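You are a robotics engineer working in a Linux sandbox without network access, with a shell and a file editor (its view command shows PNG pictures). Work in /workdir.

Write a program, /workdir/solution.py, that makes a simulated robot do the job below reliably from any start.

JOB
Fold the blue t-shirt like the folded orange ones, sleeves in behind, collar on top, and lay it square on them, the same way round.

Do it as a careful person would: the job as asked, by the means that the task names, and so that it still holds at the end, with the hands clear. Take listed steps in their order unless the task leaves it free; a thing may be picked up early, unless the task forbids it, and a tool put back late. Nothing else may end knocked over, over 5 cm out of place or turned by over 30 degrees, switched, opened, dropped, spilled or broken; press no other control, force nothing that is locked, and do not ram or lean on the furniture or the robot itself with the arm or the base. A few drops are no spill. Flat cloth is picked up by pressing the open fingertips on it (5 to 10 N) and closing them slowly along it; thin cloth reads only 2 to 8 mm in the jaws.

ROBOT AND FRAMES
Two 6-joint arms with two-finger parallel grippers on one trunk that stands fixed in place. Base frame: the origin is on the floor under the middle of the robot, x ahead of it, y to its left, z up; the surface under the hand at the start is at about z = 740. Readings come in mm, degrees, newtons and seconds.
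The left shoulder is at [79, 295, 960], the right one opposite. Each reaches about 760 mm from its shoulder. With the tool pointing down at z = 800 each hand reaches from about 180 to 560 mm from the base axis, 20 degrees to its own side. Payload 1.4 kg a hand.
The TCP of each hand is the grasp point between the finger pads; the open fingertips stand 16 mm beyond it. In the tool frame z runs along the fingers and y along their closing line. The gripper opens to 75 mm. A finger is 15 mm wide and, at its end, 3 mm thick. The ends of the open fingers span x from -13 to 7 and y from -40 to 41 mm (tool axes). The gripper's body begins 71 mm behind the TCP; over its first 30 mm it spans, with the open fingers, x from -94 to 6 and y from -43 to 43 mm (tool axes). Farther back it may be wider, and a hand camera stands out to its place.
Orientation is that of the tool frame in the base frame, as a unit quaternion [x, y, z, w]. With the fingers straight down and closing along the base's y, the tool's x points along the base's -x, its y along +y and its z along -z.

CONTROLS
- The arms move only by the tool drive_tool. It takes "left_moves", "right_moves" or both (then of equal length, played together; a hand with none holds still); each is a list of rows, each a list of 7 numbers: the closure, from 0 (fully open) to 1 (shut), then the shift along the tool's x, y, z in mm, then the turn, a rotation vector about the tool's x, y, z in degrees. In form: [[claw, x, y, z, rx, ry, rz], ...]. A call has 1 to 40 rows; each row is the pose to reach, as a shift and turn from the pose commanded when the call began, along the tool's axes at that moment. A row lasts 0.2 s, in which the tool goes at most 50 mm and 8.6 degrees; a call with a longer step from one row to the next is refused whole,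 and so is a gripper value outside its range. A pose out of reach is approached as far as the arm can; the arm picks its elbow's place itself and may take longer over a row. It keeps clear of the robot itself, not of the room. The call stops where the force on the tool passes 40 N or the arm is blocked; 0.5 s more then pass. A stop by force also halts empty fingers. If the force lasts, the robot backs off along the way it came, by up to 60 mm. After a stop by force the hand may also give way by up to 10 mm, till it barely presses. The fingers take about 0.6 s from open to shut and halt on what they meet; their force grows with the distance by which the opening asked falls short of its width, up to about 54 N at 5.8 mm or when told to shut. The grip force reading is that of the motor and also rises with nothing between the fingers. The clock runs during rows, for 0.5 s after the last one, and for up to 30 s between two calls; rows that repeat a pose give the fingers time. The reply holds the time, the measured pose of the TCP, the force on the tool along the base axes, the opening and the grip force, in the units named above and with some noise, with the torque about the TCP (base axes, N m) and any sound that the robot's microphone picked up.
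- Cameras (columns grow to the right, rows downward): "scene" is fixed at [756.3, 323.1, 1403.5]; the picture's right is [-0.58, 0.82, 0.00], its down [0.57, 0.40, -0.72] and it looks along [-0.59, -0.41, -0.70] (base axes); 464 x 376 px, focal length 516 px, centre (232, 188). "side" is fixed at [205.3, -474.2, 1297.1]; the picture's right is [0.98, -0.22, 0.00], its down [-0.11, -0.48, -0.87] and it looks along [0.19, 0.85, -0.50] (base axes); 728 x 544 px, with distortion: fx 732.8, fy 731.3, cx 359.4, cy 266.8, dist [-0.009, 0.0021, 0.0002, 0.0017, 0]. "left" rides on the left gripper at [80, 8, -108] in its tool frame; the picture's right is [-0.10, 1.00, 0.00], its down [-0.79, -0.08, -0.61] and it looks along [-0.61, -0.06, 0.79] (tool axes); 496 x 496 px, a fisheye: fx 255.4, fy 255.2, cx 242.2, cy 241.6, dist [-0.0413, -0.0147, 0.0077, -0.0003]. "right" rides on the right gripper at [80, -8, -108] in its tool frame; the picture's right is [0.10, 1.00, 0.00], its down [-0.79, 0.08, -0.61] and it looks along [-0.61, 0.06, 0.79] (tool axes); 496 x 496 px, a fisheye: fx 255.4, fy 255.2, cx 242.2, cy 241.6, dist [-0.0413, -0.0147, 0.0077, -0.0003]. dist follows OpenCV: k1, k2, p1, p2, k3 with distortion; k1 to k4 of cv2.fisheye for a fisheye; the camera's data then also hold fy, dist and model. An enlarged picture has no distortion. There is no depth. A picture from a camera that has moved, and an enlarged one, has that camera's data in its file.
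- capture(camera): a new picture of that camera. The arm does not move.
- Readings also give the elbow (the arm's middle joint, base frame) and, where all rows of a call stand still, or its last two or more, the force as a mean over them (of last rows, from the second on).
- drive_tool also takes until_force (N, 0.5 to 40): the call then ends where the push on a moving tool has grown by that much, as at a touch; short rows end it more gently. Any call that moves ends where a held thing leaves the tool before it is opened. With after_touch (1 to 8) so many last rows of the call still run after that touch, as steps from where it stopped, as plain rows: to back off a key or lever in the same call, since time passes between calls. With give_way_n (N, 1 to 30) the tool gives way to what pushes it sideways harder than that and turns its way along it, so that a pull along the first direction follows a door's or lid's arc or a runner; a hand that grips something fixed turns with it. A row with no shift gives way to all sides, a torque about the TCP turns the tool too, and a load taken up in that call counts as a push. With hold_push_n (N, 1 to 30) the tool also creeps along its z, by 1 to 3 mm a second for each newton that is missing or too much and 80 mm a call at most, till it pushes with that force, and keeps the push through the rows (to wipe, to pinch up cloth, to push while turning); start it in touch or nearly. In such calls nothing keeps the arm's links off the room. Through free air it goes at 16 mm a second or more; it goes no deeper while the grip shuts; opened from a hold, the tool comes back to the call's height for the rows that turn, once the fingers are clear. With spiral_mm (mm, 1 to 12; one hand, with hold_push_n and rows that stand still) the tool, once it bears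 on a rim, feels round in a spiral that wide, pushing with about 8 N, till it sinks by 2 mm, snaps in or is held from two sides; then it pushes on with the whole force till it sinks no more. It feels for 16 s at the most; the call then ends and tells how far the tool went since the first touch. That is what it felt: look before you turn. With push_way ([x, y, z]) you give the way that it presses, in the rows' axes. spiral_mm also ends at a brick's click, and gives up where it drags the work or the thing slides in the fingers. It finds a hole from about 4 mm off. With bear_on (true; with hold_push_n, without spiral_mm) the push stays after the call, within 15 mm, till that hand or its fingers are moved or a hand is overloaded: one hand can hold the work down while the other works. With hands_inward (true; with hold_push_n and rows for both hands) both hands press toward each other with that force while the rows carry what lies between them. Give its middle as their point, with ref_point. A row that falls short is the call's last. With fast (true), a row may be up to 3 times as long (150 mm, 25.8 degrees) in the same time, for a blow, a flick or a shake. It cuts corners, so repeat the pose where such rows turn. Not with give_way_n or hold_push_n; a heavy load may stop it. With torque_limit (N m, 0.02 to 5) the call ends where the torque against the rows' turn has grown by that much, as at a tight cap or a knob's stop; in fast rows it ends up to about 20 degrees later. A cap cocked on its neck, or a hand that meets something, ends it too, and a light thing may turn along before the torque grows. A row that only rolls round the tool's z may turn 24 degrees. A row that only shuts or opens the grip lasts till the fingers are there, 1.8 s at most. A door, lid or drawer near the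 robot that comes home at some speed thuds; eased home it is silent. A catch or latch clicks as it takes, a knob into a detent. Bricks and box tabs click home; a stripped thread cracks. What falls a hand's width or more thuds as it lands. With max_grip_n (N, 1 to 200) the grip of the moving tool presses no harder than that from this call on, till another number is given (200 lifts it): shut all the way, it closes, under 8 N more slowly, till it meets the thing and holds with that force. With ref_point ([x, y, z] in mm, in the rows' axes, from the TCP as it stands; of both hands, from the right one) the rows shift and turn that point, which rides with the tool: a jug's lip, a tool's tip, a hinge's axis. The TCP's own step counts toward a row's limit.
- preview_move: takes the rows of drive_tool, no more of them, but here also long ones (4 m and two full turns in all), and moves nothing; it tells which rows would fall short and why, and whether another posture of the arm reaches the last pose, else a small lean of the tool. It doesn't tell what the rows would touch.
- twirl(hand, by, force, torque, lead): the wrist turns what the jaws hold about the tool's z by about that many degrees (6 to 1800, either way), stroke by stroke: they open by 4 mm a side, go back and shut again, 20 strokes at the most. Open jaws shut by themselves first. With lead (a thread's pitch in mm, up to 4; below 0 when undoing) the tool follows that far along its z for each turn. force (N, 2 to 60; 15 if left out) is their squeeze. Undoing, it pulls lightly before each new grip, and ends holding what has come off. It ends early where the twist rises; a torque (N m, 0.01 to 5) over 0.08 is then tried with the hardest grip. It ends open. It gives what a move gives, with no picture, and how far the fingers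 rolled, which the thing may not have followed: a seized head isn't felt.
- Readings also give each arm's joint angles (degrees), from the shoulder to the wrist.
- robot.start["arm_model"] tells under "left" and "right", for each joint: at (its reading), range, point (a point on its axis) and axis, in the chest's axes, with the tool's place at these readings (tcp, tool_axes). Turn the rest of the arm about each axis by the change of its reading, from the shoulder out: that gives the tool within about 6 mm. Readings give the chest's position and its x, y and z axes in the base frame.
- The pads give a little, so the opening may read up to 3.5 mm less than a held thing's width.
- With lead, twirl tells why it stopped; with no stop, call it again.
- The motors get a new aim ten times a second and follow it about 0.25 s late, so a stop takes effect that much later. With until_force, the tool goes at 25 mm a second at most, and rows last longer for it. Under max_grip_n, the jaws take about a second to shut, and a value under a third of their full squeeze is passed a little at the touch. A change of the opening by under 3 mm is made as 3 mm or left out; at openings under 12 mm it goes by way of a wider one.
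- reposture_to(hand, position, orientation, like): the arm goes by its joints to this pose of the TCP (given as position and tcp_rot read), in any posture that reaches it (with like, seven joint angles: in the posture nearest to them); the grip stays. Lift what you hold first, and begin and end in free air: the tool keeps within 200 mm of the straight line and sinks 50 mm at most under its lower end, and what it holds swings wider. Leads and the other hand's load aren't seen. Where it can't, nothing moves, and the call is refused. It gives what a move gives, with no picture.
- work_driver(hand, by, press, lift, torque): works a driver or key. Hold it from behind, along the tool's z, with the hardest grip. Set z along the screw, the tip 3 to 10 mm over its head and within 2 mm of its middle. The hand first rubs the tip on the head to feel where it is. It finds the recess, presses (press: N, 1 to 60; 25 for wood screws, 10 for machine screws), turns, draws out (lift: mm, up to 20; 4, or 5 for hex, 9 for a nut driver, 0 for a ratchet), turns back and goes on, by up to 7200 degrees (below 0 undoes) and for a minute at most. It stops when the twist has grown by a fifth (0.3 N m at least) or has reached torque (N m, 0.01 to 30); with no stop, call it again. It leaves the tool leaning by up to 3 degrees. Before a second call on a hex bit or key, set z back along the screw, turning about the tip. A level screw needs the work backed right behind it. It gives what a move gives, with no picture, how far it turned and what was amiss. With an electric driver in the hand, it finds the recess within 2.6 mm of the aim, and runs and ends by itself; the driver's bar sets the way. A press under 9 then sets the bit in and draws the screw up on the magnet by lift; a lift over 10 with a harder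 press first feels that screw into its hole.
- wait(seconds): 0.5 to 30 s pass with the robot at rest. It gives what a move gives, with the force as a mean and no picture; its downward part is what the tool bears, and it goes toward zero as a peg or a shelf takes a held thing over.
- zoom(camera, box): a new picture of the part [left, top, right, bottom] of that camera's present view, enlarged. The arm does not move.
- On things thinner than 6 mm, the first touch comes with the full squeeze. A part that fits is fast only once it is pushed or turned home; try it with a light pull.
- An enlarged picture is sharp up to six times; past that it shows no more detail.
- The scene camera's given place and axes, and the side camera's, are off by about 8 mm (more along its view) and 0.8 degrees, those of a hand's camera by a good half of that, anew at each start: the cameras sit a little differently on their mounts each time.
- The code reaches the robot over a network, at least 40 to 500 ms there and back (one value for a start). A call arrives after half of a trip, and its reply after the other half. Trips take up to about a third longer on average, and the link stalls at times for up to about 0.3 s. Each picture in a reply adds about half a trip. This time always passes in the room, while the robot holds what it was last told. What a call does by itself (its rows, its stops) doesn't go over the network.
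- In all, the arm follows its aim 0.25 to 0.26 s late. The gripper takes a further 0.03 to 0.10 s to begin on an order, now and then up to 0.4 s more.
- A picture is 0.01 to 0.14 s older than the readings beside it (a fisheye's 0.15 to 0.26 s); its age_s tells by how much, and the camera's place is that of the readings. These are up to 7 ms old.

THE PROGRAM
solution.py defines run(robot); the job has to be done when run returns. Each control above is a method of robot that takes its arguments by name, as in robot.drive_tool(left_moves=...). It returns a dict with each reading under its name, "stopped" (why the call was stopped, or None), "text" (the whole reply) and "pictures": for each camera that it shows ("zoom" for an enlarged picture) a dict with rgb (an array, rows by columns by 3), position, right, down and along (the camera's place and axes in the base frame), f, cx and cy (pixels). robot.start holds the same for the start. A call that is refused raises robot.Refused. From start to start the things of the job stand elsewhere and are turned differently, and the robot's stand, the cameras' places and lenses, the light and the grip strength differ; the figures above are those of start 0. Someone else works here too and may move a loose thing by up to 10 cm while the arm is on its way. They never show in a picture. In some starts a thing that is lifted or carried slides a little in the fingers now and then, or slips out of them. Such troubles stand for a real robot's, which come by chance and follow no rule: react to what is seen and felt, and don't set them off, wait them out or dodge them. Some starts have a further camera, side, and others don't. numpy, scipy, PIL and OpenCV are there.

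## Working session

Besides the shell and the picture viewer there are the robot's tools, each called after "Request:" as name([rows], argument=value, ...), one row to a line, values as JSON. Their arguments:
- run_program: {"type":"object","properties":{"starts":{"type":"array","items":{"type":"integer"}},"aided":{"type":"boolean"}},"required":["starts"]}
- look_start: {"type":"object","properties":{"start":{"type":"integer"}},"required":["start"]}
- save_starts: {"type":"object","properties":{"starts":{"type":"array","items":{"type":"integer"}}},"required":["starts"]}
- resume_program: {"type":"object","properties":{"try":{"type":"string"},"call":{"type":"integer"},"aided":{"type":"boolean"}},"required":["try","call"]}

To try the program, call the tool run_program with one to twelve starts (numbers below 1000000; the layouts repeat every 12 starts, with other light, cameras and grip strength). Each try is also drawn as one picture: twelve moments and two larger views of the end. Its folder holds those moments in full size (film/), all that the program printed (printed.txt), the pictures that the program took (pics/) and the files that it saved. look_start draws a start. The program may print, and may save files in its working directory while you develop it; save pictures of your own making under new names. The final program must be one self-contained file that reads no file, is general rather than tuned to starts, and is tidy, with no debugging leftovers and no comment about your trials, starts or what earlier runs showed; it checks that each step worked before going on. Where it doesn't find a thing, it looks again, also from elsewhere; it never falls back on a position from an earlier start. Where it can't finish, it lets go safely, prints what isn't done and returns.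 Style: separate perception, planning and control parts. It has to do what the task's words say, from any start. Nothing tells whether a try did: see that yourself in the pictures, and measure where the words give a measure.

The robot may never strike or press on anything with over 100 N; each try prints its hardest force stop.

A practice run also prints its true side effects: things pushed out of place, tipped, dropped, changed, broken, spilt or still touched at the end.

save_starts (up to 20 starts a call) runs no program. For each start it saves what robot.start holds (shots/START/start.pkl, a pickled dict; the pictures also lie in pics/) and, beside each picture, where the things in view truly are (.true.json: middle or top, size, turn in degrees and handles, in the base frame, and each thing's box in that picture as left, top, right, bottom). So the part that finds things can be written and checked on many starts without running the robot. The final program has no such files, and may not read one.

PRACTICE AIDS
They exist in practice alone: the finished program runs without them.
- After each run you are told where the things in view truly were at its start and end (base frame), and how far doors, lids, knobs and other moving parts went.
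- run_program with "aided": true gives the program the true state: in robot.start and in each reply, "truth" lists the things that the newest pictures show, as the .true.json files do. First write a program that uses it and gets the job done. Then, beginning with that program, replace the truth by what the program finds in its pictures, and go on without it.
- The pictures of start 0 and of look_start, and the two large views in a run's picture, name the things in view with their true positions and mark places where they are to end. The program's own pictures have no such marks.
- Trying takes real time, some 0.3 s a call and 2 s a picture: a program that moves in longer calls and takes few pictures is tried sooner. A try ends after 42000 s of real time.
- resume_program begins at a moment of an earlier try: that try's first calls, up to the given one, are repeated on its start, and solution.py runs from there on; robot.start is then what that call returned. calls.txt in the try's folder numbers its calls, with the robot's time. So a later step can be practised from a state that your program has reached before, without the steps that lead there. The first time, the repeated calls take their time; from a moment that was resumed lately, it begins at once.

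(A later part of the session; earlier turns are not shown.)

```bash
cd /workdir; ls dev/old dev/old/*; cat dev/old/dev/exp5.py dev/old/dev/prim.py dev/old/dev/exp3.py
```

```text
dev/old/a_base.py
dev/old/b_vision.py
dev/old/c_survey.py
dev/old/c_tshirt.py
dev/old/d_plan.py
dev/old/e_control.py
dev/old/sol_ctx4a.py

dev/old:
a_base.py
b_vision.py
c_survey.py
c_tshirt.py
d_plan.py
dev
e_control.py
sol_ctx4a.py

dev/old/dev:
acc1.py
cal0.py
cal1.py
cal2.py
cal3.py
cal4.py
chk0.py
dry3.py
dry4.py
dry5.py
dry6.py
dry7.py
dry8.py
exp1.py
exp2.py
exp3.py
exp4.py
exp5.py
exp6.py
exp7.py
exp8.py
fake.py
feas1.py
fit1.py
keep0.py
keep1.py
keep2.py
lie_old.py
prim.py
sol_old.py
from exp4 import *
def c_hold2(A,S,side,x_edge,x_start,h_start,away=False,yc=100,width=55,shakes=2):
    F=S.fit;P=pair(*[(p,F.angle+90) for p in fold_line(S,side*107)],devs=(0,-10,10,-20,20))
    pinch(A,P,width)
    d=P['left'].place-P['right'].place;gap=norm(d);turn=90-bearing(d)
    ax={h:tool_axes(wrap(P[h].yaw+turn)) for h in HANDS}
    at=lambda x,h,s=gap:{k:at_height((x,yc+SIDE[k]*s/2),h+16) for k in HANDS}
    A.shift(HANDS,[0,0,100],pace=1.3);A.move(at(450,450),ax,pace=2)
    for _ in range(shakes): A.move(at(570,450,gap-10),pace=3);A.move(at(450,450,gap-10),pace=3)
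    a=-1 if away else 1;gap+=8
    A.move(at(x_start,h_start+40,gap),pace=1.5);A.pause(1);A.move(at(x_start,h_start,gap));A.move(at(x_start-a*90,h_start-55,gap))
    A.move(at(x_edge+a*80,50,gap));A.move(at(x_edge+a*25,8,gap),pace=.5)
    release(A,HANDS,np.array([-a,0]))
def tuck(A,S,side,width=55):
    F=S.fit;c,a=straight_edge(S,F.on_table((0,220)),-side*F.across);v=left_of(a);mid=c-212*a
    spots=[edge_point(S,mid,d*v)-20*d*v for d in(-1,1)];log('TUCK',c,a,spots,'own',F.own(np.array(spots)),F.own(c))
    P=pair(*[(p,bearing(a)) for p in spots],devs=(0,-10,10))
    pinch(A,P,width,{h:a*width/2 for h in HANDS})
    to=lambda s,z:{k:at_height(p.place+s*a+np.sign((p.place-mid)@v)*3*v,z+16) for k,p in P.items()}
    for s,z in((50,75),(100,140),(175,170)): A.move(to(s,z))
    A.pause(2);A.move(to(175,130));A.move(to(75,48),pace=.8);A.move(to(width/2-2,10),pace=.5)
    release(A,HANDS,-a)
def carry_A(A,C,robot,S,up,top=243,width=75):
    hem,v,L=strip_frame(S,up);spot=hem+(L-top)*v;pc,ang=pile_of(C,start_no())
    p=min((p for c,p in options('right',spot,bearing(v),(0,))),key=lambda p:abs(wrap(p.yaw+ang-bearing(v))))
    A.swing({'left':np.array([-5,-16,85,85,90,0.])},pace=2)
    pinch(A,{'right':p},width);place2(A,C,robot,p,v,width/2-3)
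def place2(A,C,robot,p,v,grip):
    h=p.hand;pc,ang=pile_of(C,start_no());w=heading(ang);yaw=wrap(p.yaw+ang-bearing(v));log('PILE',pc,ang,'yaw',yaw)
    on=lambda s,z:{h:np.r_[pc+s*w,781+z+16]};D=244-grip
    A.move({h:A.planned(h)[0]*[1,1,0]+[0,0,781+16+D+45]});A.pause(1);go(A);robot.capture(camera='scene')
    A.move(on(135,D+45),{h:tool_axes(yaw,p.tilt)},pace=1.2);A.swing({'left':np.array([50,10,85,50,90,0.])},pace=2);A.pause(1);go(A)
    q=A.picture(OTHER[h]);A.picture(OTHER[h],box_for(q,Rectangle(pc,ang,500,500).corners()));robot.capture(camera='scene');log('HANG',blue(robot.truth))
    A.move(on(135,D),pace=.5);A.move(on(-122+grip+40,45),pace=.8);A.move(on(-122+grip,20),pace=.5)
    release(A,[h],-w,sweep=35)
    A.swing({'right':np.array([bearing(np.r_[pc,0]-shoulder('right')),-5,80,85,90,0]),'left':np.array([45,-16,85,85,90,0.])},pace=2);A.pause(2);go(A)
    for k in HANDS:
        q=A.picture(k);A.picture(k,box_for(q,Rectangle(pc,ang,330,330).corners()))
    log('END',robot.truth)
def run(robot):
    robot=Spy(robot);C,A=resume(robot,'009_start3')
    try:
        S=see(A,C,robot,0,move=False);c_hold2(A,S,far_side(S),275,670,345)
        S=see(A,C,robot,1);c_hold2(A,S,far_side(S),570,235,335,away=True)
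        S=see(A,C,robot,2);up=S.fit.up;tuck(A,S,-far_side(S))
        S=see(A,C,robot,3);carry_A(A,C,robot,S,up)
    except Exception: log(traceback.format_exc())
"""experimental primitives"""
from dbg import *
from sol import *
from exp1 import calibrate,mine
NAMES=['H0','H1','S0','S1']
def box_for(pic,pts,pad=10):
    px=pic.project(np.c_[pts,np.full(len(pts),750.)]);lo,hi=px.min(0)-pad,px.max(0)+pad;s=min((hi-lo).max(),495);c=np.clip((lo+hi)/2,s/2,496-s/2)
    return [*(c-s/2),*(c+s/2)]
def look(A,C,robot,c,tag,zoom=False):
    Q={h:np.array([min(-SIDE[h]*bearing(np.r_[c,0]-shoulder(h)),34),-16,85,85,90,0]) for h in HANDS}
    A.swing(Q,pace=2);A.pause(2);A.go()
    P=[A.picture(h) for h in HANDS];S=Survey(P,C.table)
    if zoom:
        S.pictures=P+[A.picture(p.hand,box_for(p,S.outline)) for p in P];robot.capture(camera='scene')
    b=blue(robot.truth);S.own=np.array([mine(C,p)[:2] for p in b['own_corners']]);S.neck=mine(C,b['neck'])[:2];S.open=b['lies_open']
    draw(S,f'top_{tag}.png',[(p,n,(0,255,255)) for p,n in zip(S.own,NAMES)]+[(S.neck,'N',(0,255,255))])
    log('LOOK',tag,'area',int(S.area),'print',int(S.print.sum()*CELL**2),'open',b['lies_open'],b['own_corners'],b['neck'],'top',b['top_z'])
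    return S
def options(h,place,closing,devs):
    out=[]
    for dev in devs:
        for p in pinches_at(h,place,closing+dev): out.append((abs(dev)/60+p.tilt/60+abs(p.joints[5])/200,p))
    return sorted(out,key=lambda o:o[0])[:4]
LOOSE=(0,-20,20,-40,40,-65,65,90)
def pair(a,b,devs=LOOSE,fixed=False):
    """a,b = (place, closing)"""
    best=None
    for l,r in((a,b),) if fixed else((a,b),(b,a)):
        if r[0][1]-l[0][1]>60: continue
        for c1,p1 in options('left',*l,devs):
            for c2,p2 in options('right',*r,devs):
                if arms_gap({'left':p1.joints,'right':p2.joints})>10 and(best is None or c1+c2<best[0]): best=(c1+c2,{'left':p1,'right':p2})
def grab(A,P,width=75,force=7,slide=np.zeros(2),n=4,height=0):
    A.set_opening(P,width)
    A.move({h:p.tcp(90) for h,p in P.items()},{h:p.axes for h,p in P.items()},pace=2);A.go()
    A.move({h:p.tcp(25+height) for h,p in P.items()});A.move({h:p.tcp(0) for h,p in P.items()},pace=.2)
    for f in(.5,1):
        for h in P:A.push[h]=force*f
        A.pause(1)
    for i in range(n+1):
        A.set_opening(P,width*(1-i/n))
        for h in P:A.push[h]=force+.05*(i%2)*10
        A._queue({h:[(p.tcp(0)+np.r_[slide,0]*min((i+1)/n,1),p.axes)] for h,p in P.items()})
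    A.pause(1);stop=A.go()
    log('GRAB',stop,*[(h,p.place,int(p.yaw),p.tilt,'err',A.pose(h)[0]+FINGERTIP*A.pose(h)[1][:,2]-at_height(p.place+slide,0),A.opening(h)) for h,p in P.items()])
    for h in P:A.push[h]=0
    return not stop and min(A.opening(h) for h in P)>1.5
def let_go(A,hands=HANDS):
    A.set_opening(hands,75);A.pause(2);A.shift(hands,[0,0,120],pace=2)
def hang(A,P,yc,stretch,shakes=4,z=1280):
    d=P['left'].place-P['right'].place;S_=norm(d);turn=90-bearing(d)
    ax={h:tool_axes(np.clip(wrap(P[h].yaw+turn),-95,95)) for h in HANDS}
    at=lambda x,z,s:{h:np.array([x,yc+SIDE[h]*s/2,z]) for h in HANDS}
    A.shift(HANDS,[0,0,100],pace=1.3);A.move(at(500,z,S_),ax,pace=2)
    if stretch:
        for _ in range(6):
            S_+=90;A.move(at(500,z,S_));A.pause(1);A.go();gap=norm(A.pose('left')[0]-A.pose('right')[0]);log('STRETCH',int(S_),int(gap))
            if S_-gap>40 or S_>680 or min(A.opening(h) for h in HANDS)<1: break
        S_=gap-5
    for _ in range(shakes): A.move(at(635,z,S_-15),pace=3);A.move(at(500,z,S_-15),pace=3)
    return at,S_
from prim import *
PILES={k:((v[0],v[1],771),v[2]) for k,v in enumerate([(560,-316,-92),(450,-377,-80),(494,-412,-107),(443,-321,-93),(141,-578,-158),(611,74,-58),(536,-462,-105),(416,-426,-103),(109,-698,-122),(512,-353,-114),(469,-330,-65),(569,-292,-111)])}
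def corner_spot(k,depth=28): return (k.tip+depth*k.inward,bearing(k.inward)+90)
def frame(S):
    o=S.own;mid=(o[0]+o[1])/2;u=unit(o[1]-o[0]);v=left_of(u)*np.sign(left_of(u)@(S.neck-mid));return mid,u,v
def span_on(S,p,d):
    t=np.arange(-100,600,2.);m=sample(S.mask,S.grid.to_cells(p+t[:,None]*d)[None])[0]>.5
    return t[m].min(),t[m].max()
def line_spots(S,off,inset=22):
    mid,u,v=frame(S);a,b=span_on(S,mid+off*u,v)
    return mid+off*u+(a+inset)*v,mid+off*u+(b-inset)*v
def drop(A,at,S_,xe,depth=430):
    A.move(at(min(xe+depth+10,725),756+depth+30,S_),pace=1.5);A.pause(1);A.move(at(xe+25,800,S_),pace=1.2);A.move(at(xe,770,S_))
def release(A,P,out,mode,width):
    out=np.r_[out,0];base={h:A.planned(h) for h in P}
    if mode=='press':
        for h in P:A.push[h]=3
        A.pause(1)
    for i in range(4):
        A.set_opening(P,width*i/3 if i else 0);A._queue({h:[(base[h][0]+out*width/2*min((i+1)/3,1),base[h][1])] for h in P})
    for h in P:A.push[h]=0
    if mode=='sweep': A.shift(P,out*width*.8+[0,0,12],pace=.6)
    A.shift(P,[0,0,100],pace=1.5)
def run(robot):
    robot=Spy(robot);st=start_no();v_=[0,1,2,3,6,7,9,10,11,12,13,14].index(st)
    width=[75,55][v_%2];mode=['plain','sweep','press'][v_//2%3];asym=v_<6 or v_>9;log('VAR',width,mode,asym)
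    C,A=calibrate(robot);x0=C.table.centre[0]-C.table.width/2 if C.table.length>C.table.width else C.table.centre[0]-C.table.length/2
    xe=x0+65;yc=100;c=mine(C,blue(robot.truth)['centre'])[:2];tried=[]
    for it in range(6):
        S=look(A,C,robot,c,it,zoom=it>1);K=S.corners();c=np.array([450,yc]);lab={}
        up=S.print.sum()*CELL**2>2500
        if S.open>=.8 and up: break
        if it==5: return
        for i,(n,p) in enumerate(zip(NAMES,S.own)):
            k=min(K,key=lambda k:norm(k.tip-p))
            if norm(k.tip-p)<35 and np.sort(norm(S.own-p))[1]>80: lab[n]=k
        cand=[]
        mid,u,v=frame(S)
        if S.open>=.7 and abs(u[0])>.6:
            off=150*np.sign(u[0])*(-1 if up else 1);cand.append(('seam',*[(p,bearing(u)) for p in line_spots(S,off)]))
        cand+=[(a+b,corner_spot(lab[a]),corner_spot(lab[b])) for a,b in(('H0','S1'),('H1','S0'),('H0','H1'),('S0','S1'),('H0','S0'),('H1','S1')) if a in lab and b in lab and tried[-1:]!=[a+b]]
        if it and 'S1' in lab: cand.append(('apex',corner_spot(lab['S1']),corner_spot(max(K,key=lambda k:k.tip[0]))))
        cand+=[('far',corner_spot(a),corner_spot(b)) for a,b in sorted(itertools.combinations(K,2),key=lambda ab:-norm(ab[0].tip-ab[1].tip))]
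        for name,a,b in cand:
            P=pair(a,b)
            if P: break
        log('PAIR',name,list(lab));tried.append(name)
        if not grab(A,P): let_go(A);tried.pop();continue
        at,S_=hang(A,P,yc,name!='seam');drop(A,at,S_,xe);let_go(A)
    # first side: the near fold line
    mid,u,v=frame(S);u=u*np.sign(u[0]);P=pair(*[(p,bearing(u)) for p in line_spots(S,-107*np.sign(frame(S)[1][0]))],devs=(0,))
    if not P: log('no pinch');return
    if not grab(A,P,width,slide=u*width/2*asym): return let_go(A),A.go()
    at,S_=hang(A,P,yc,False,shakes=1,z=1200);S_+=15;xf=x0+70
    A.move(at(xf+420,756+400,S_),pace=1.5);A.pause(1);A.move(at(xf+45,790,S_));A.move(at(xf,760,S_),pace=.5)
    release(A,P,np.array([-1,0]),mode,width);S=look(A,C,robot,c,'6a',True)
    # second side
    mid,u,v=frame(S);e=S.outline[(abs(S.outline[:,1]-yc)<150)&(S.outline[:,0]<xf+60)];k=np.polyfit(e[:,1],e[:,0],1);v=unit([k[0],1]);u=-left_of(v);near=np.array([np.polyval(k,yc),yc])
    a,b=span_on(S,near+212*u-300*v,v);spots=[near+212*u+(t-300)*v for t in(a+22,b-22)];log('SECOND',near,u,b-a)
    P=pair(*[(p,bearing(u)) for p in spots],devs=(0,))
    if not P: log('no pinch');return
    if not grab(A,P,width,slide=-u*width/2*asym): return let_go(A),A.go()
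    to=lambda du,h:{k:at_height(p.place+du*u+SIDE[k]*6*v,h+16) for k,p in P.items()}
    A.move(to(-60,70));A.move(to(-130,150));A.move(to(-190,190));A.pause(2);A.move(to(-170,160));A.move(to(-60,30),pace=.8);A.move(to(-width/2,4),pace=.5)
    release(A,P,u,mode,width);S=look(A,C,robot,c,'6b',True)
    # half fold and place
    R=Rectangle.around(S.outline);log('STRIP',R)
    up=S.grid.points[S.print].mean(0);v=R.along if R.length>R.width else left_of(R.along);v=v*np.sign(v@(S.neck-R.centre))
    spot=R.centre-8*v;o=options('right',spot,bearing(v),(0,))
    if not o: log('no pinch');return
    P={'right':o[0][1]};p=P['right']
    if not grab(A,P,75): return let_go(A),A.go()
    t=[dict(zip(('centre','yaw'),PILES[st%12]))]
    pc=mine(C,t[0]['centre'])[:2];ang=t[0]['yaw']+90+bearing(mine(C,[1,0,0]));w=heading(ang);yaw=wrap(p.yaw+ang-bearing(v));log('PILE',pc,ang,'yaw',yaw)
    A.shift(['right'],[0,0,330],pace=1);A.pause(1);A.go();A.picture('left');robot.capture(camera='scene')
    on=lambda s,h:{'right':np.r_[pc+s*w,781+h+16]}
    A.move(on(150,250),{'right':tool_axes(yaw)},pace=1.2);A.pause(3);A.move(on(135,215));A.move(on(-70,30),pace=.8);A.move(on(-92,14),pace=.5)
    release(A,P,-w,mode if mode!='press' else 'plain',60)
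    A.swing({'right':np.array([bearing(np.r_[pc,0]-shoulder('right')),-5,80,85,90,0]),'left':np.array([45,-16,85,85,90,0.])},pace=2);A.pause(2);A.go()
    for h in HANDS:
        p=A.picture(h);A.picture(h,box_for(p,Rectangle(pc,ang,330,330).corners()))
    log('END',robot.truth)
```

```bash
cd /workdir; cat dev/old/dev/exp1.py | head -60; cat dev/old/dev/exp4.py; ls runs; ls runs/016_start3 runs/011_start3 runs/009_start3; cat dev/states.py dev/mkstates.py dev/fit2.py
```

```text
from dbg import *
from sol import *
CAL=[[25,-15,80,85,90,0],[5,-10,85,80,70,35],[10,30,60,72,90,-35],[-10,15,95,55,110,0],[35,5,85,78,100,20],[25,-15,80,85,90,0]]
def calibrate(robot):
    C=Calibration(robot.start);A=Arms(robot,C);P=[]
    for q in CAL:
        A.swing({h:np.array(q,float) for h in HANDS},pace=1.5);A.pause(3);A.go()
        P+=[A.picture(h) for h in HANDS]
    log('fit',C.fit(P),C.table,C.errors);A.take_bearings()
    pickle.dump(C,open('cal.pkl','wb'))
    return C,A
def mine(C,p):
    return rot_z((C.errors['right'][0]-C.errors['left'][0])/2)@np.array(p,float)
def pinch_axes(h,p,yaw):
    for tilt in range(0,46,3):
        if joint_margin(joints_for(h,p,tool_axes(yaw,tilt)))>=6: return tool_axes(yaw,tilt)
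def pinch(A,h,xy,yaw,width,mode):
    p=at_height(xy,FINGERTIP);R=pinch_axes(h,p,yaw)
    tip=at_height(xy,0)-FINGERTIP*R[:,2]
    A.set_opening([h],width)
    A.move({h:tip+[0,0,110]},{h:R},pace=1.5)
    A.move({h:tip+[0,0,12]})
    if mode=='push':
        A.go();A.pause(5)
        for w in np.linspace(width,0,6)[1:]: A.set_opening([h],w);A.pause(1)
        A.pause(1);A.go([h],hold_push_n=7)
    else:
        A.move({h:tip-[0,0,mode]},pace=.3);A.pause(1);A.go()
        for w in np.linspace(width,0,6)[1:]: A.set_opening([h],w);A.pause(1)
        A.pause(1);A.go()
    log('pinch',h,'tip height',(A.pose(h)[0]+FINGERTIP*A.pose(h)[1][:,2])-at_height(xy,0),'w',A.opening(h))
def show(robot,tag):
    b=blue(robot.truth);log(tag,b['own_corners'],'neck',b['neck'],b['lies_open'])
def run(robot):
    robot=Spy(robot);st=start_no()
    C,A=calibrate(robot)
    width,mode={0:(75,'push'),1:(40,'push'),3:(40,6),7:(75,6),9:(25,'push'),10:(50,12),11:(50,3),2:(55,'push')}[st%12]
    b=blue(robot.truth);c=mine(C,b['centre'])[:2];tip=mine(C,b['own_corners'][3])[:2]
    xy=tip+25*unit(c-tip);yaw=bearing(np.r_[xy,0]-shoulder('left'))
    pinch(A,'left',xy,yaw,width,mode)
    A.shift(['left'],[0,0,100]);A.move({'left':[450,60,1480]},pace=1.5);A.pause(3);A.go()
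    A.picture('right');A.picture('left');show(robot,'hang')
    top=A.pose('left')[0];low=min(blue(robot.truth)['own_corners'],key=lambda p:p[2]);L=top[2]-low[2];log('top',top,'L',L)
    L=min(L,700);A.move({'left':[420,-90,740+L-30]},pace=1.5);A.move({'left':[430,L-180,800]},{'left':tool_axes(20)});A.go()
    A.picture('right');show(robot,'laid')
    own=[mine(C,p)[:2] for p in blue(robot.truth)['own_corners']];g=A.pose('left')[0][:2]
    far=max(own,key=lambda p:norm(p-g));xy=far+25*unit(g-far)
    pinch(A,'right',xy,bearing(np.r_[xy,0]-shoulder('right')),width,mode)
    A.shift(HANDS,[0,0,60]);S=L-30
    A.move({'left':[560,S/2+60,1200],'right':[560,-S/2+60,1200]},pace=1.5);A.pause(2);A.go()
    A.picture('right');robot.capture(camera='scene');show(robot,'stretched')
    A.move({'left':[640,S/2+80,1000],'right':[640,-S/2+80,1000]})
    A.move({'left':[300,S/2+80,790],'right':[300,-S/2+80,790]});A.set_opening(HANDS,75);A.pause(3);A.shift(HANDS,[0,0,150]);
    A.swing({h:np.array(CAL[0],float) for h in HANDS},pace=1.5);A.go()
    A.picture('left');A.picture('right');show(robot,'end');robot.wait(seconds=1);robot.wait(seconds=1)
    A.picture('left',[120,0,380,200])
"""end-game trials from a resumed moment"""
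from prim import *
import json
from exp3 import PILES,span_on
def resume(robot,run):
    C=pickle.load(open(f'/workdir/runs/{run}/cal.pkl','rb'));A=Arms(robot,C)
    for h in HANDS:   # commanded pose ~ read pose; a tiny stop-free call does not need it exactly
        A.aim[h]=AIM[h](C)
    return C,A
def survey_q(c): return {h:np.array([min(-SIDE[h]*bearing(np.r_[c,0]-shoulder(h)),34),-16,85,85,90,0]) for h in HANDS}
AIM={h:(lambda C,h=h:tool_pose(h,C.readings_for(h,survey_q(np.array([450,100]))[h]))) for h in HANDS}
def go(A):
    stop=A.go()
    if stop: log('STOPPED',stop);raise Failure(stop)
def see(A,C,robot,tag,marks=(),move=True):
    if move: A.swing(survey_q(np.array([450,100])),pace=2);A.pause(2);go(A)
    P=[A.picture(h) for h in HANDS];S=Survey(P,C.table)
    S=Survey(P+[A.picture(p.hand,box_for(p,S.outline,14)) for p in P],C.table)
    save(A,tag);b=blue(robot.truth);S.own=np.array([mine(C,p)[:2] for p in b['own_corners']+[b['neck']]]);S.fit=fit_spread(S)[0]
    draw(S,f'top_{tag}.png',[(p,n,(0,255,255)) for p,n in zip(S.own,NAMES+['N'])]+[(p,'',(0,255,0)) for p in marks],[S.fit.on_table(SHIRT)],half=330)
    log('LOOK',tag,'call',robot.n,'area',int(S.area),'print',int(S.print_area),'fit',S.fit,Rectangle.around(S.outline),b)
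    return S
def edge_point(S,p,d):
    """where the ray from p (inside) along d leaves the cloth"""
    t=np.arange(0,400,1.);o=S.shape.outside(p+t[:,None]*d)>0
    return p+t[np.argmax(o)]*d
def pinch(A,P,width,slides=None,force=7,n=4):
    slides=slides or {h:np.zeros(2) for h in P}
    A.set_opening(P,width)
    A.move({h:p.tcp(90) for h,p in P.items()},{h:p.axes for h,p in P.items()},pace=2);go(A)
    A.move({h:p.tcp(30) for h,p in P.items()});A.move({h:p.tcp(0) for h,p in P.items()},pace=.2)
    for f in(.5,1):
        for h in P:A.push[h]=force*f
        A.pause(1)
    for i in range(n+1):
        A.set_opening(P,width*(1-i/n))
        for h in P:A.push[h]=force+.5*(i%2)
        A.step({h:p.tcp(0)+np.r_[slides[h],0]*min((i+1)/n,1) for h,p in P.items()})
    A.pause(1);go(A)
    log('GRAB',*[(h,p.place,int(p.yaw),p.tilt,'err',A.pose(h)[0]+FINGERTIP*A.pose(h)[1][:,2]-at_height(p.place+slides[h],0),A.opening(h)) for h,p in P.items()])
    for h in P:A.push[h]=0
    if min(A.opening(h) for h in P)<1.2: raise Failure('empty')
def release(A,hands,out,width=40,sweep=35,rise=0):
    out=np.r_[out,0];base={h:A.planned(h) for h in hands}
    for i in range(3):
        A.set_opening(hands,width*i/2);A.step({h:base[h][0]+out*width/2*min((i+1)/2,1) for h in hands})
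    if sweep: A.shift(hands,out*sweep+[0,0,rise],pace=.4)
    A.shift(hands,[0,0,90],pace=1.5)
def fold_line(S,u,inset=20):
    F=S.fit;return [edge_point(S,F.on_table((u,v)),d*F.up)-inset*d*F.up for v,d in((100,-1),(350,1))]
def c_hold(A,S,side,x_edge,away=False,yc=100,width=55,shakes=2,depth=345):
    F=S.fit;P=pair(*[(p,F.angle+90) for p in fold_line(S,side*107)],devs=(0,-10,10,-20,20))
    pinch(A,P,width)
    d=P['left'].place-P['right'].place;gap=norm(d);turn=90-bearing(d)
    ax={h:tool_axes(wrap(P[h].yaw+turn)) for h in HANDS}
    at=lambda x,h,s=gap:{k:at_height((x,yc+SIDE[k]*s/2),h+16) for k in HANDS}
    A.shift(HANDS,[0,0,100],pace=1.3);A.move(at(470,500),ax,pace=2)
    for _ in range(shakes): A.move(at(590,500,gap-10),pace=3);A.move(at(470,500,gap-10),pace=3)
    a=-1 if away else 1;gap+=12
    A.move(at(x_edge+a*(depth+35),depth+40,gap),pace=1.5);A.pause(2)
    A.move(at(x_edge+a*80,50,gap));A.move(at(x_edge+a*25,8,gap),pace=.5)
    release(A,HANDS,np.array([-a,0]))
def far_side(S): return np.sign(S.fit.across[0])
def straight_edge(S,p,d,half=130):
    """line fitted to the outline where rays from around p along d leave the cloth"""
    E=np.array([edge_point(S,p+t*left_of(d),d) for t in np.linspace(-half,half,11)]);c=E.mean(0);v=np.linalg.svd(E-c)[2][0]
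    n=left_of(v);return c,n*np.sign(n@d)
def fold_over(A,S,side):
    F=S.fit;c,n=straight_edge(S,F.on_table((0,220)),-side*F.across);a=-n;line=c+215*a
    K=S.corners();corner=lambda own:min(K,key=lambda k:norm(k.tip-F.on_table(own))).tip
    hem=corner((side*171,0))-14*a+16*F.up;tip=corner((side*257,363))-28*a
    log('FOLD2 edge',c,n,'seam at',(hem-c)@a+14,'tip at',(tip-c)@a+28)
    best=None;hh,ht=('left','right') if hem[1]>tip[1] else('right','left')
    P=pair((hem,bearing(a)),(tip,bearing(a)+90),devs=(0,-15,15,-30,30,-45,45,-60,60,90))
    pinch(A,P,55,{hh:-a*0,ht:a*0})
    r={h:(P[h].place-line)@a+(6 if h==hh else 0) for h in HANDS}
    for ang in(30,60,90,120,150,172):
        co,si=heading(ang)
        A.move({h:at_height(P[h].place+a*r[h]*(co-1),0)+[0,0,16+r[h]*si*.85+ang/180*12] for h in HANDS},{h:tool_axes(P[h].yaw,P[h].tilt) for h in HANDS},pace=.8)
    release(A,HANDS,-a,width=40,sweep=25,rise=4)
def strip_frame(S,up):
    R=Rectangle.around(S.outline);v=R.along if R.length>R.width else left_of(R.along);v=v*np.sign(v@up)
    c1,n1=straight_edge(S,R.centre,left_of(v),110);c2,n2=straight_edge(S,R.centre,-left_of(v),110)
    v=-left_of(unit(n1-n2));c=(c1+c2)/2;t=(S.outline-c)@v;hem=edge_point(S,c,-v)
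    log('STRIP width',norm(c1-c2),'length',t.max()-(hem-c)@v)
    return hem,v,t.max()-(hem-c)@v
def one(place,closing,hands=HANDS,devs=(0,-10,10)):
    return min((o for h in hands for o in options(h,place,closing,devs)),key=lambda o:o[0])[1]
def hem_fold(A,S,up,top=243):
    hem,v,L=strip_frame(S,up);half=L-top
    p=one(hem+30*v,bearing(v),['left']);p.place=p.place-26*v;h=p.hand
    pinch(A,{h:p},55,{h:v*26});r=half-30;line=hem+half*v
    for ang in(25,50,75,100,125,150,174):
        co,si=heading(ang);A.move({h:at_height(line-v*r*co,16+r*si*.8+ang/180*18)},pace=.9)
    release(A,[h],v,sweep=25,rise=4)
    return v
def pile_of(C,st):
    c,yaw=PILES[st%12];return mine(C,c)[:2],yaw+90+bearing(mine(C,[1,0,0]))
def place(A,C,robot,p,v,grip,flip):
    h=p.hand;pc,ang=pile_of(C,start_no());w=heading(ang);yaw=wrap(p.yaw+ang-bearing(v)+(180 if flip else 0));log('PILE',pc,ang,'yaw',yaw)
    on=lambda s,z:{h:np.r_[pc+s*w,781+z+16]};D=244-grip
    A.move({h:A.planned(h)[0]*[1,1,0]+[0,0,781+16+D+45]});A.move(on(130,D+45),{h:tool_axes(yaw)},pace=1.2);A.pause(4);go(A)
    q=A.picture(OTHER[h]);robot.capture(camera='scene')
    A.move(on(125,D-5),pace=.5);A.move(on(-122+grip+40,45),pace=.8);A.move(on(-122+grip,18),pace=.5)
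    release(A,[h],-w,sweep=30)
    A.swing({'right':np.array([bearing(np.r_[pc,0]-shoulder('right')),-5,80,85,90,0]),'left':np.array([45,-16,85,85,90,0.])},pace=2);A.pause(2);go(A)
    for k in HANDS:
        q=A.picture(k);A.picture(k,box_for(q,Rectangle(pc,ang,330,330).corners()))
    log('END',robot.truth)
def carry_B(A,C,robot,S,up):
    R=Rectangle.around(S.outline);v=max((heading(R.angle+90*k) for k in range(4)),key=lambda d:d@up)
    e,n=straight_edge(S,R.centre,-v,70);v=-n;e=e+left_of(v)*((R.centre-e)@left_of(v))
    o=options('right',e+32*v,bearing(v),(0,));log('OPTS',[(c,p.yaw,p.tilt) for c,p in o])
    pc,ang=pile_of(C,start_no())
    p=min((p for c,p in o),key=lambda p:abs(wrap(p.yaw+ang-bearing(v)+180)))
    p.place=p.place-28*v;pinch(A,{'right':p},60,{'right':v*28})
    for ang in(25,50,75):
        co,si=heading(ang);A.move({'right':at_height(e+v*(244-212*co),16+212*si)},pace=.9)
    place(A,C,robot,p,v,32,True)
def save(A,tag): pickle.dump(A.aim,open(f'aim_{tag}.pkl','wb'))
def run(robot):
    robot=Spy(robot);C,A=resume(robot,'009_start3')
    try:
        S=see(A,C,robot,0,move=False);c_hold(A,S,far_side(S),275)
        S=see(A,C,robot,1);c_hold(A,S,far_side(S),275)
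        S=see(A,C,robot,2);up=S.fit.up;fold_over(A,S,far_side(S))
        S=see(A,C,robot,3);up=hem_fold(A,S,up)
        S=see(A,C,robot,4);carry_B(A,C,robot,S,up)
    except Exception: log(traceback.format_exc())
002_start1
003_start0
004_start0
004_start1
004_start10
004_start11
004_start2
004_start3
004_start4
004_start5
004_start6
004_start7
004_start8
004_start9
005_start0
005_start1
005_start10
005_start11
005_start2
005_start3
005_start7
005_start9
006_start0
006_start1
006_start10
006_start11
006_start12
006_start13
006_start14
006_start2
006_start3
006_start6
006_start7
006_start9
007_start9
008_start12
009_start0
009_start1
009_start10
009_start11
009_start12
009_start13
009_start14
009_start2
009_start3
009_start6
009_start7
009_start9
010_start3
011_start3
012_start3
013_start0
013_start1
013_start10
013_start11
013_start2
013_start3
013_start4
013_start5
013_start6
013_start7
013_start8
013_start9
014_start3
015_start3
016_start3
runs/009_start3:
cal.pkl
calls.pkl
calls.txt
film
film.png
log.txt
pics
printed.txt
shot_002_left.pkl
shot_003_right.pkl
shot_005_left.pkl
shot_006_right.pkl
shot_008_left.pkl
shot_009_right.pkl
shot_011_left.pkl
shot_012_right.pkl
shot_014_left.pkl
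shot_015_right.pkl
shot_017_left.pkl
shot_018_right.pkl
shot_020_left.pkl
shot_021_right.pkl
shot_029_left.pkl
shot_030_right.pkl
shot_037_left.pkl
shot_038_right.pkl
shot_039_left_z.pkl
shot_040_right_z.pkl
shot_041_scene.pkl
shot_048_left.pkl
shot_049_right.pkl
shot_050_left_z.pkl
shot_051_right_z.pkl
shot_052_scene.pkl
shot_057_left.pkl
shot_058_right.pkl
shot_059_left_z.pkl
shot_060_right_z.pkl
shot_061_scene.pkl
shot_068_left.pkl
shot_069_right.pkl
shot_070_left_z.pkl
shot_071_right_z.pkl
shot_072_scene.pkl
solution.py
top_0.png
top_1.png
top_2.png
top_3.png
top_4.png
top_5.png

runs/011_start3:
aim_0.pkl
aim_1.pkl
aim_2.pkl
aim_3.pkl
calls.pkl
calls.txt
film
film.png
log.txt
pics
printed.txt
shot_001_left.pkl
shot_002_right.pkl
shot_003_left_z.pkl
shot_004_right_z.pkl
shot_009_left.pkl
shot_010_right.pkl
shot_011_left_z.pkl
shot_012_right_z.pkl
shot_017_left.pkl
shot_018_right.pkl
shot_019_left_z.pkl
shot_020_right_z.pkl
shot_024_left.pkl
shot_025_right.pkl
shot_026_left_z.pkl
shot_027_right_z.pkl
shot_031_scene.pkl
shot_033_left.pkl
shot_034_left_z.pkl
shot_035_scene.pkl
shot_037_left.pkl
shot_038_left_z.pkl
shot_039_right.pkl
shot_040_right_z.pkl
solution.py
top_0.png
top_1.png
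top_2.png
top_3.png

runs/016_start3:
aim_1.pkl
aim_2.pkl
calls.pkl
calls.txt
film
film.png
grip_left.png
grip_right.png
log.txt
mid_scene.png
pics
pile_2_left.png
pile_2_right.png
pile_2_scene.png
printed.txt
shot_003_left_z.pkl
shot_004_right_z.pkl
shot_009_left.pkl
shot_010_right.pkl
shot_011_left_z.pkl
shot_012_right_z.pkl
shot_017_scene_z.pkl
shot_022_left.pkl
shot_023_left_z.pkl
shot_024_right.pkl
shot_025_right_z.pkl
shot_026_scene_z.pkl
solution.py
top_1.png
"""collects the surveyed states of earlier runs: (name, pictures, calibration, truth)"""
import sys,glob;sys.path.insert(0,'/workdir/dev')
from dbg import *
from sol import *
from exp1 import mine
def load(run):
    C=pickle.load(open(f'/workdir/runs/{run}/cal.pkl','rb'));G=[]
    for f in sorted(glob.glob(f'/workdir/runs/{run}/shot_*.pkl')):
        d=pickle.load(open(f,'rb'))
        if d['cam'] not in HANDS or int(f.split('shot_')[1][:3])<19: continue
        p=C.locate(Picture(d['cam'],d['pic'],np.delete(np.array(d['read'][d['cam']+'_joint angles']),2)))
        if not G or G[-1]['t']!=d['read']['time_s']: G.append({'t':d['read']['time_s'],'pics':[],'truth':None})
        G[-1]['pics'].append(p);G[-1]['truth']=blue(d['truth']) or G[-1]['truth']
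    return C,G
from states import *
out=[]
for r in sorted(glob.glob('/workdir/runs/006_*')+glob.glob('/workdir/runs/009_*')):
    r=r.split('/')[-1];C,G=load(r);last=None
    for k,g in enumerate(G):
        b=g['truth']
        if not b or b['top_z']>850 or b['lies_open']<.23: continue
        own=np.array([mine(C,p)[:2] for p in b['own_corners']+[b['neck']]])
        if last is not None and abs(own-last).max()<15: continue
        last=own;S=Survey(g['pics'][:2],C.table);S.pictures=g['pics'];im=draw(S,None,half=330)
        S.pictures=None;S.grid.points=None;S.unseen=S.print=None;S.shape.distance=S.shape.distance.astype(np.float32)
        out.append((f'{r[:3]}s{r[9:]}.{k}',S,own,b['lies_open'],im))
pickle.dump(out,open('/workdir/dev/states.pkl','wb'));print(len(out))
from states import *
import time
D=pickle.load(open('/workdir/dev/states.pkl','rb'));ims=[]
for name,S,own,op,im in D:
    if op<.45: continue
    t=time.time();L=fit_spread(S);l=L[0];t=time.time()-t
    P=l.on_table(np.array([HEM_CORNER,np.multiply(HEM_CORNER,[-1,1]),np.multiply(SLEEVE_TIP,[-1,1]),SLEEVE_TIP,(0,456)]))
    e=min(norm(P-own),norm(P[[1,0,3,2,4]]-own),key=lambda e:np.minimum(e,100).sum())
    T=lambda P:(439-((P-S.centre+330)/1.5)[...,::-1]).astype(np.int32)
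    im=im.copy();cv2.polylines(im,[T(l.on_table(resample(SHIRT,8.)))],True,(0,0,255),2)
    for p,n in zip(own,'HHSSN'): cv2.circle(im,tuple(T(p).tolist()),5,(0,255,255),-1);cv2.putText(im,n,tuple((T(p)+4).tolist()),0,.7,(0,255,255),2)
    cv2.putText(im,f'{name} {l.score:.0f}/{L[1].score:.0f} e{int(np.median(e))}',(4,24),0,.8,(0,0,0),2);ims.append(cv2.resize(im,(270,270),interpolation=cv2.INTER_AREA))
print(t,len(ims))
while len(ims)%6: ims.append(ims[0]*0)
cv2.imwrite('/tmp/a.png',np.vstack([np.hstack(ims[i:i+6]) for i in range(0,len(ims),6)]))
```

View /workdir/start0/pics/000_scene.png

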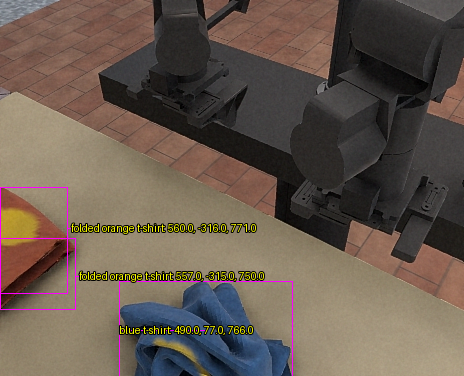

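```bash
cd /workdir; cat dev/mont.py; for s in 0 1 2 3 6 7 9 10 11 12 13 14; do echo "== $s"; grep -E "PAIR|LOOK|STRETCH|left the tool" runs/009_start$s/log.txt | cut -c1-110 | awk '{ if ($1=="LOOK") printf "\n  %s a=%s p=%s o=%s ", $2,$4,$6,$8; else if ($1=="PAIR") printf "%s ", $2; else if ($1=="STRETCH") printf "(%s,%s)", $2,$3; else printf "SLIP ";}'; echo; done; tail -3 runs/009_start3/log.txt | cut -c1-200
```

```text
import sys,cv2,numpy as np,pickle
# mont.py out cols size files...
out,cols,size=sys.argv[1],int(sys.argv[2]),int(sys.argv[3]);ims=[]
for f in sys.argv[4:]:
    im=pickle.load(open(f,'rb'))['pic']['rgb'][...,::-1].copy() if f.endswith('.pkl') else cv2.imread(f)
    k=size/max(im.shape[:2]);im=cv2.resize(im,None,fx=k,fy=k,interpolation=cv2.INTER_AREA if k<1 else cv2.INTER_CUBIC)
    cv2.putText(im,'/'.join(f.split('/')[-2:]).replace('shot_','').replace('start','s').rsplit('.',1)[0][-34:],(3,14),0,.45,(0,255,0),1);ims.append(im)
H=max(i.shape[0] for i in ims);W=max(i.shape[1] for i in ims)
ims=[np.pad(i,((0,H-i.shape[0]),(0,W-i.shape[1]),(0,0))) for i in ims]
while len(ims)%cols: ims.append(np.zeros_like(ims[0]))
cv2.imwrite(out,np.vstack([np.hstack(ims[i:i+cols]) for i in range(0,len(ims),cols)]))
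== 0

  0 a=33125 p=0 o=0.2 far (297,288)(387,373)(477,421)
  1 a=58450 p=6531 o=0.37 H0S1 (380,339)
  2 a=65668 p=0 o=0.4 S0S1 (493,482)(583,524)
  3 a=121706 p=0 o=0.7 H1S0 (351,304)
  4 a=109918 p=7250 o=0.64 far (476,457)(566,496)
  5 a=72375 p=4750 o=0.44 
== 1

  0 a=32875 p=0 o=0.2 far (292,289)(382,379)(472,433)(562,465)
  1 a=74175 p=5312 o=0.45 H0S1 (422,396)(512,429)
  2 a=141718 p=6556 o=0.81 
  6a a=88531 p=5006 o=0.53 
== 2

  0 a=32018 p=0 o=0.2 far (298,293)(388,375)(478,420)
  1 a=56606 p=5018 o=0.35 H0S1 (383,347)(473,374)
  2 a=46262 p=0 o=0.3 H1S1 (472,464)(562,526)(652,566)
  3 a=76725 p=0 o=0.46 H1S0 (370,336)(460,369)
  4 a=123131 p=0 o=0.72 seam 
== 3

  0 a=34206 p=0 o=0.2 far (305,299)(395,390)(485,450)(575,483)
  1 a=71362 p=5381 o=0.44 H0S1 (372,358)(462,399)
  2 a=102456 p=4781 o=0.59 H1S0 (391,355)(481,385)
  3 a=143012 p=0 o=0.82 H0S1 (415,370)
  4 a=114781 p=7325 o=0.67 H0S0 (509,502)(599,563)(689,598)
  5 a=82518 p=0 o=0.5 
== 6

  0 a=35175 p=0 o=0.2 far (306,305)(396,395)(486,456)(576,492)
  1 a=75125 p=4656 o=0.45 H0S1 (376,336)
  2 a=88668 p=0 o=0.19 far 
== 7

  0 a=32118 p=0 o=0.2 far (296,295)(386,372)(476,417)
  1 a=49562 p=5237 o=0.32 apex (324,280)
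  2 a=42100 p=0 o=0.27 H1S1 (376,378)(466,463)(556,533)(646,579)
  3 a=62443 p=1175 o=0.4 H1S0 (374,330)
  4 a=114618 p=0 o=0.68 H1S1 (502,487)(592,533)
  5 a=88043 p=0 o=0.53 
== 9

  0 a=33118 p=0 o=0.2 far (290,282)(380,332)
  1 a=40718 p=2650 o=0.26 H0S1 (376,359)(466,399)
  2 a=94037 p=6262 o=0.54 H0H1 (297,195)
== 10

  0 a=33787 p=0 o=0.2 far (303,277)(393,317)
  1 a=66612 p=6175 o=0.39 apex (399,368)(489,397)
  2 a=92506 p=0 o=0.55 H1S1 (439,434)(529,494)SLIP SLIP (619,611)
== 11

  0 a=32743 p=0 o=0.2 far (296,266)(386,303)
  1 a=63325 p=6981 o=0.38 S0S1 (429,413)(519,457)
  2 a=73431 p=6237 o=0.45 H1S0 (383,362)(473,398)
  3 a=126993 p=6743 o=0.75 seam 
  4 a=94518 p=9756 o=0.58 H0S1 (423,375)
  5 a=148537 p=0 o=0.86 
== 12

  0 a=33287 p=0 o=0.2 far (297,293)(387,378)(477,426)
  1 a=61000 p=5281 o=0.38 H0S1 (396,370)(486,405)
  2 a=90918 p=2587 o=0.57 H1S0 (369,298)
  3 a=77712 p=0 o=0.46 H0S1 (375,358)(465,392)
  4 a=143212 p=5237 o=0.82 
  6a a=73756 p=731 o=0.6 
== 13

  0 a=32656 p=0 o=0.2 far (293,288)(383,377)(473,447)(563,487)
  1 a=79262 p=6275 o=0.48 H0S1 (402,374)(492,407)
  2 a=115568 p=6300 o=0.68 far (483,465)(573,507)
  3 a=94550 p=0 o=0.56 S0S1 (509,473)SLIP SLIP (599,593)
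== 14

  0 a=29656 p=0 o=0.2 far (292,291)(382,369)(472,407)
  1 a=50062 p=7262 o=0.33 apex (414,386)SLIP SLIP (504,495)
#71 zoom right real=1
#72 capture scene real=1
LOOK 5 area 82518 print 0 open 0.5 [[321.0, -206.0, 742.0], [475.0, 59.0, 749.0], [292.0, 358.0, 741.0], [511.0, -36.0, 741.0]] [438.0, 238.0, 742.0] top 773.0
```

```bash
cd /workdir; python3 - <<'E'
import cv2,numpy as np,os
rows=[]
for s in [0,1,2,3,6,7]:
    r=[]
    for k in range(6):
        f=f'runs/009_start{s}/top_{k}.png'
        im=cv2.resize(cv2.imread(f),(270,270),interpolation=cv2.INTER_AREA) if os.path.exists(f) else np.zeros((270,270,3),np.uint8)
        r.append(im)
    rows.append(np.hstack(r))
cv2.imwrite('/tmp/a.png',np.vstack(rows))
rows=[]
for s in [9,10,11,12,13,14]:
    r=[]
    for k in range(6):
        f=f'runs/009_start{s}/top_{k}.png'
        im=cv2.resize(cv2.imread(f),(270,270),interpolation=cv2.INTER_AREA) if os.path.exists(f) else np.zeros((270,270,3),np.uint8)
        r.append(im)
    rows.append(np.hstack(r))
cv2.imwrite('/tmp/b.png',np.vstack(rows))
E
```

```text
(no output)
```

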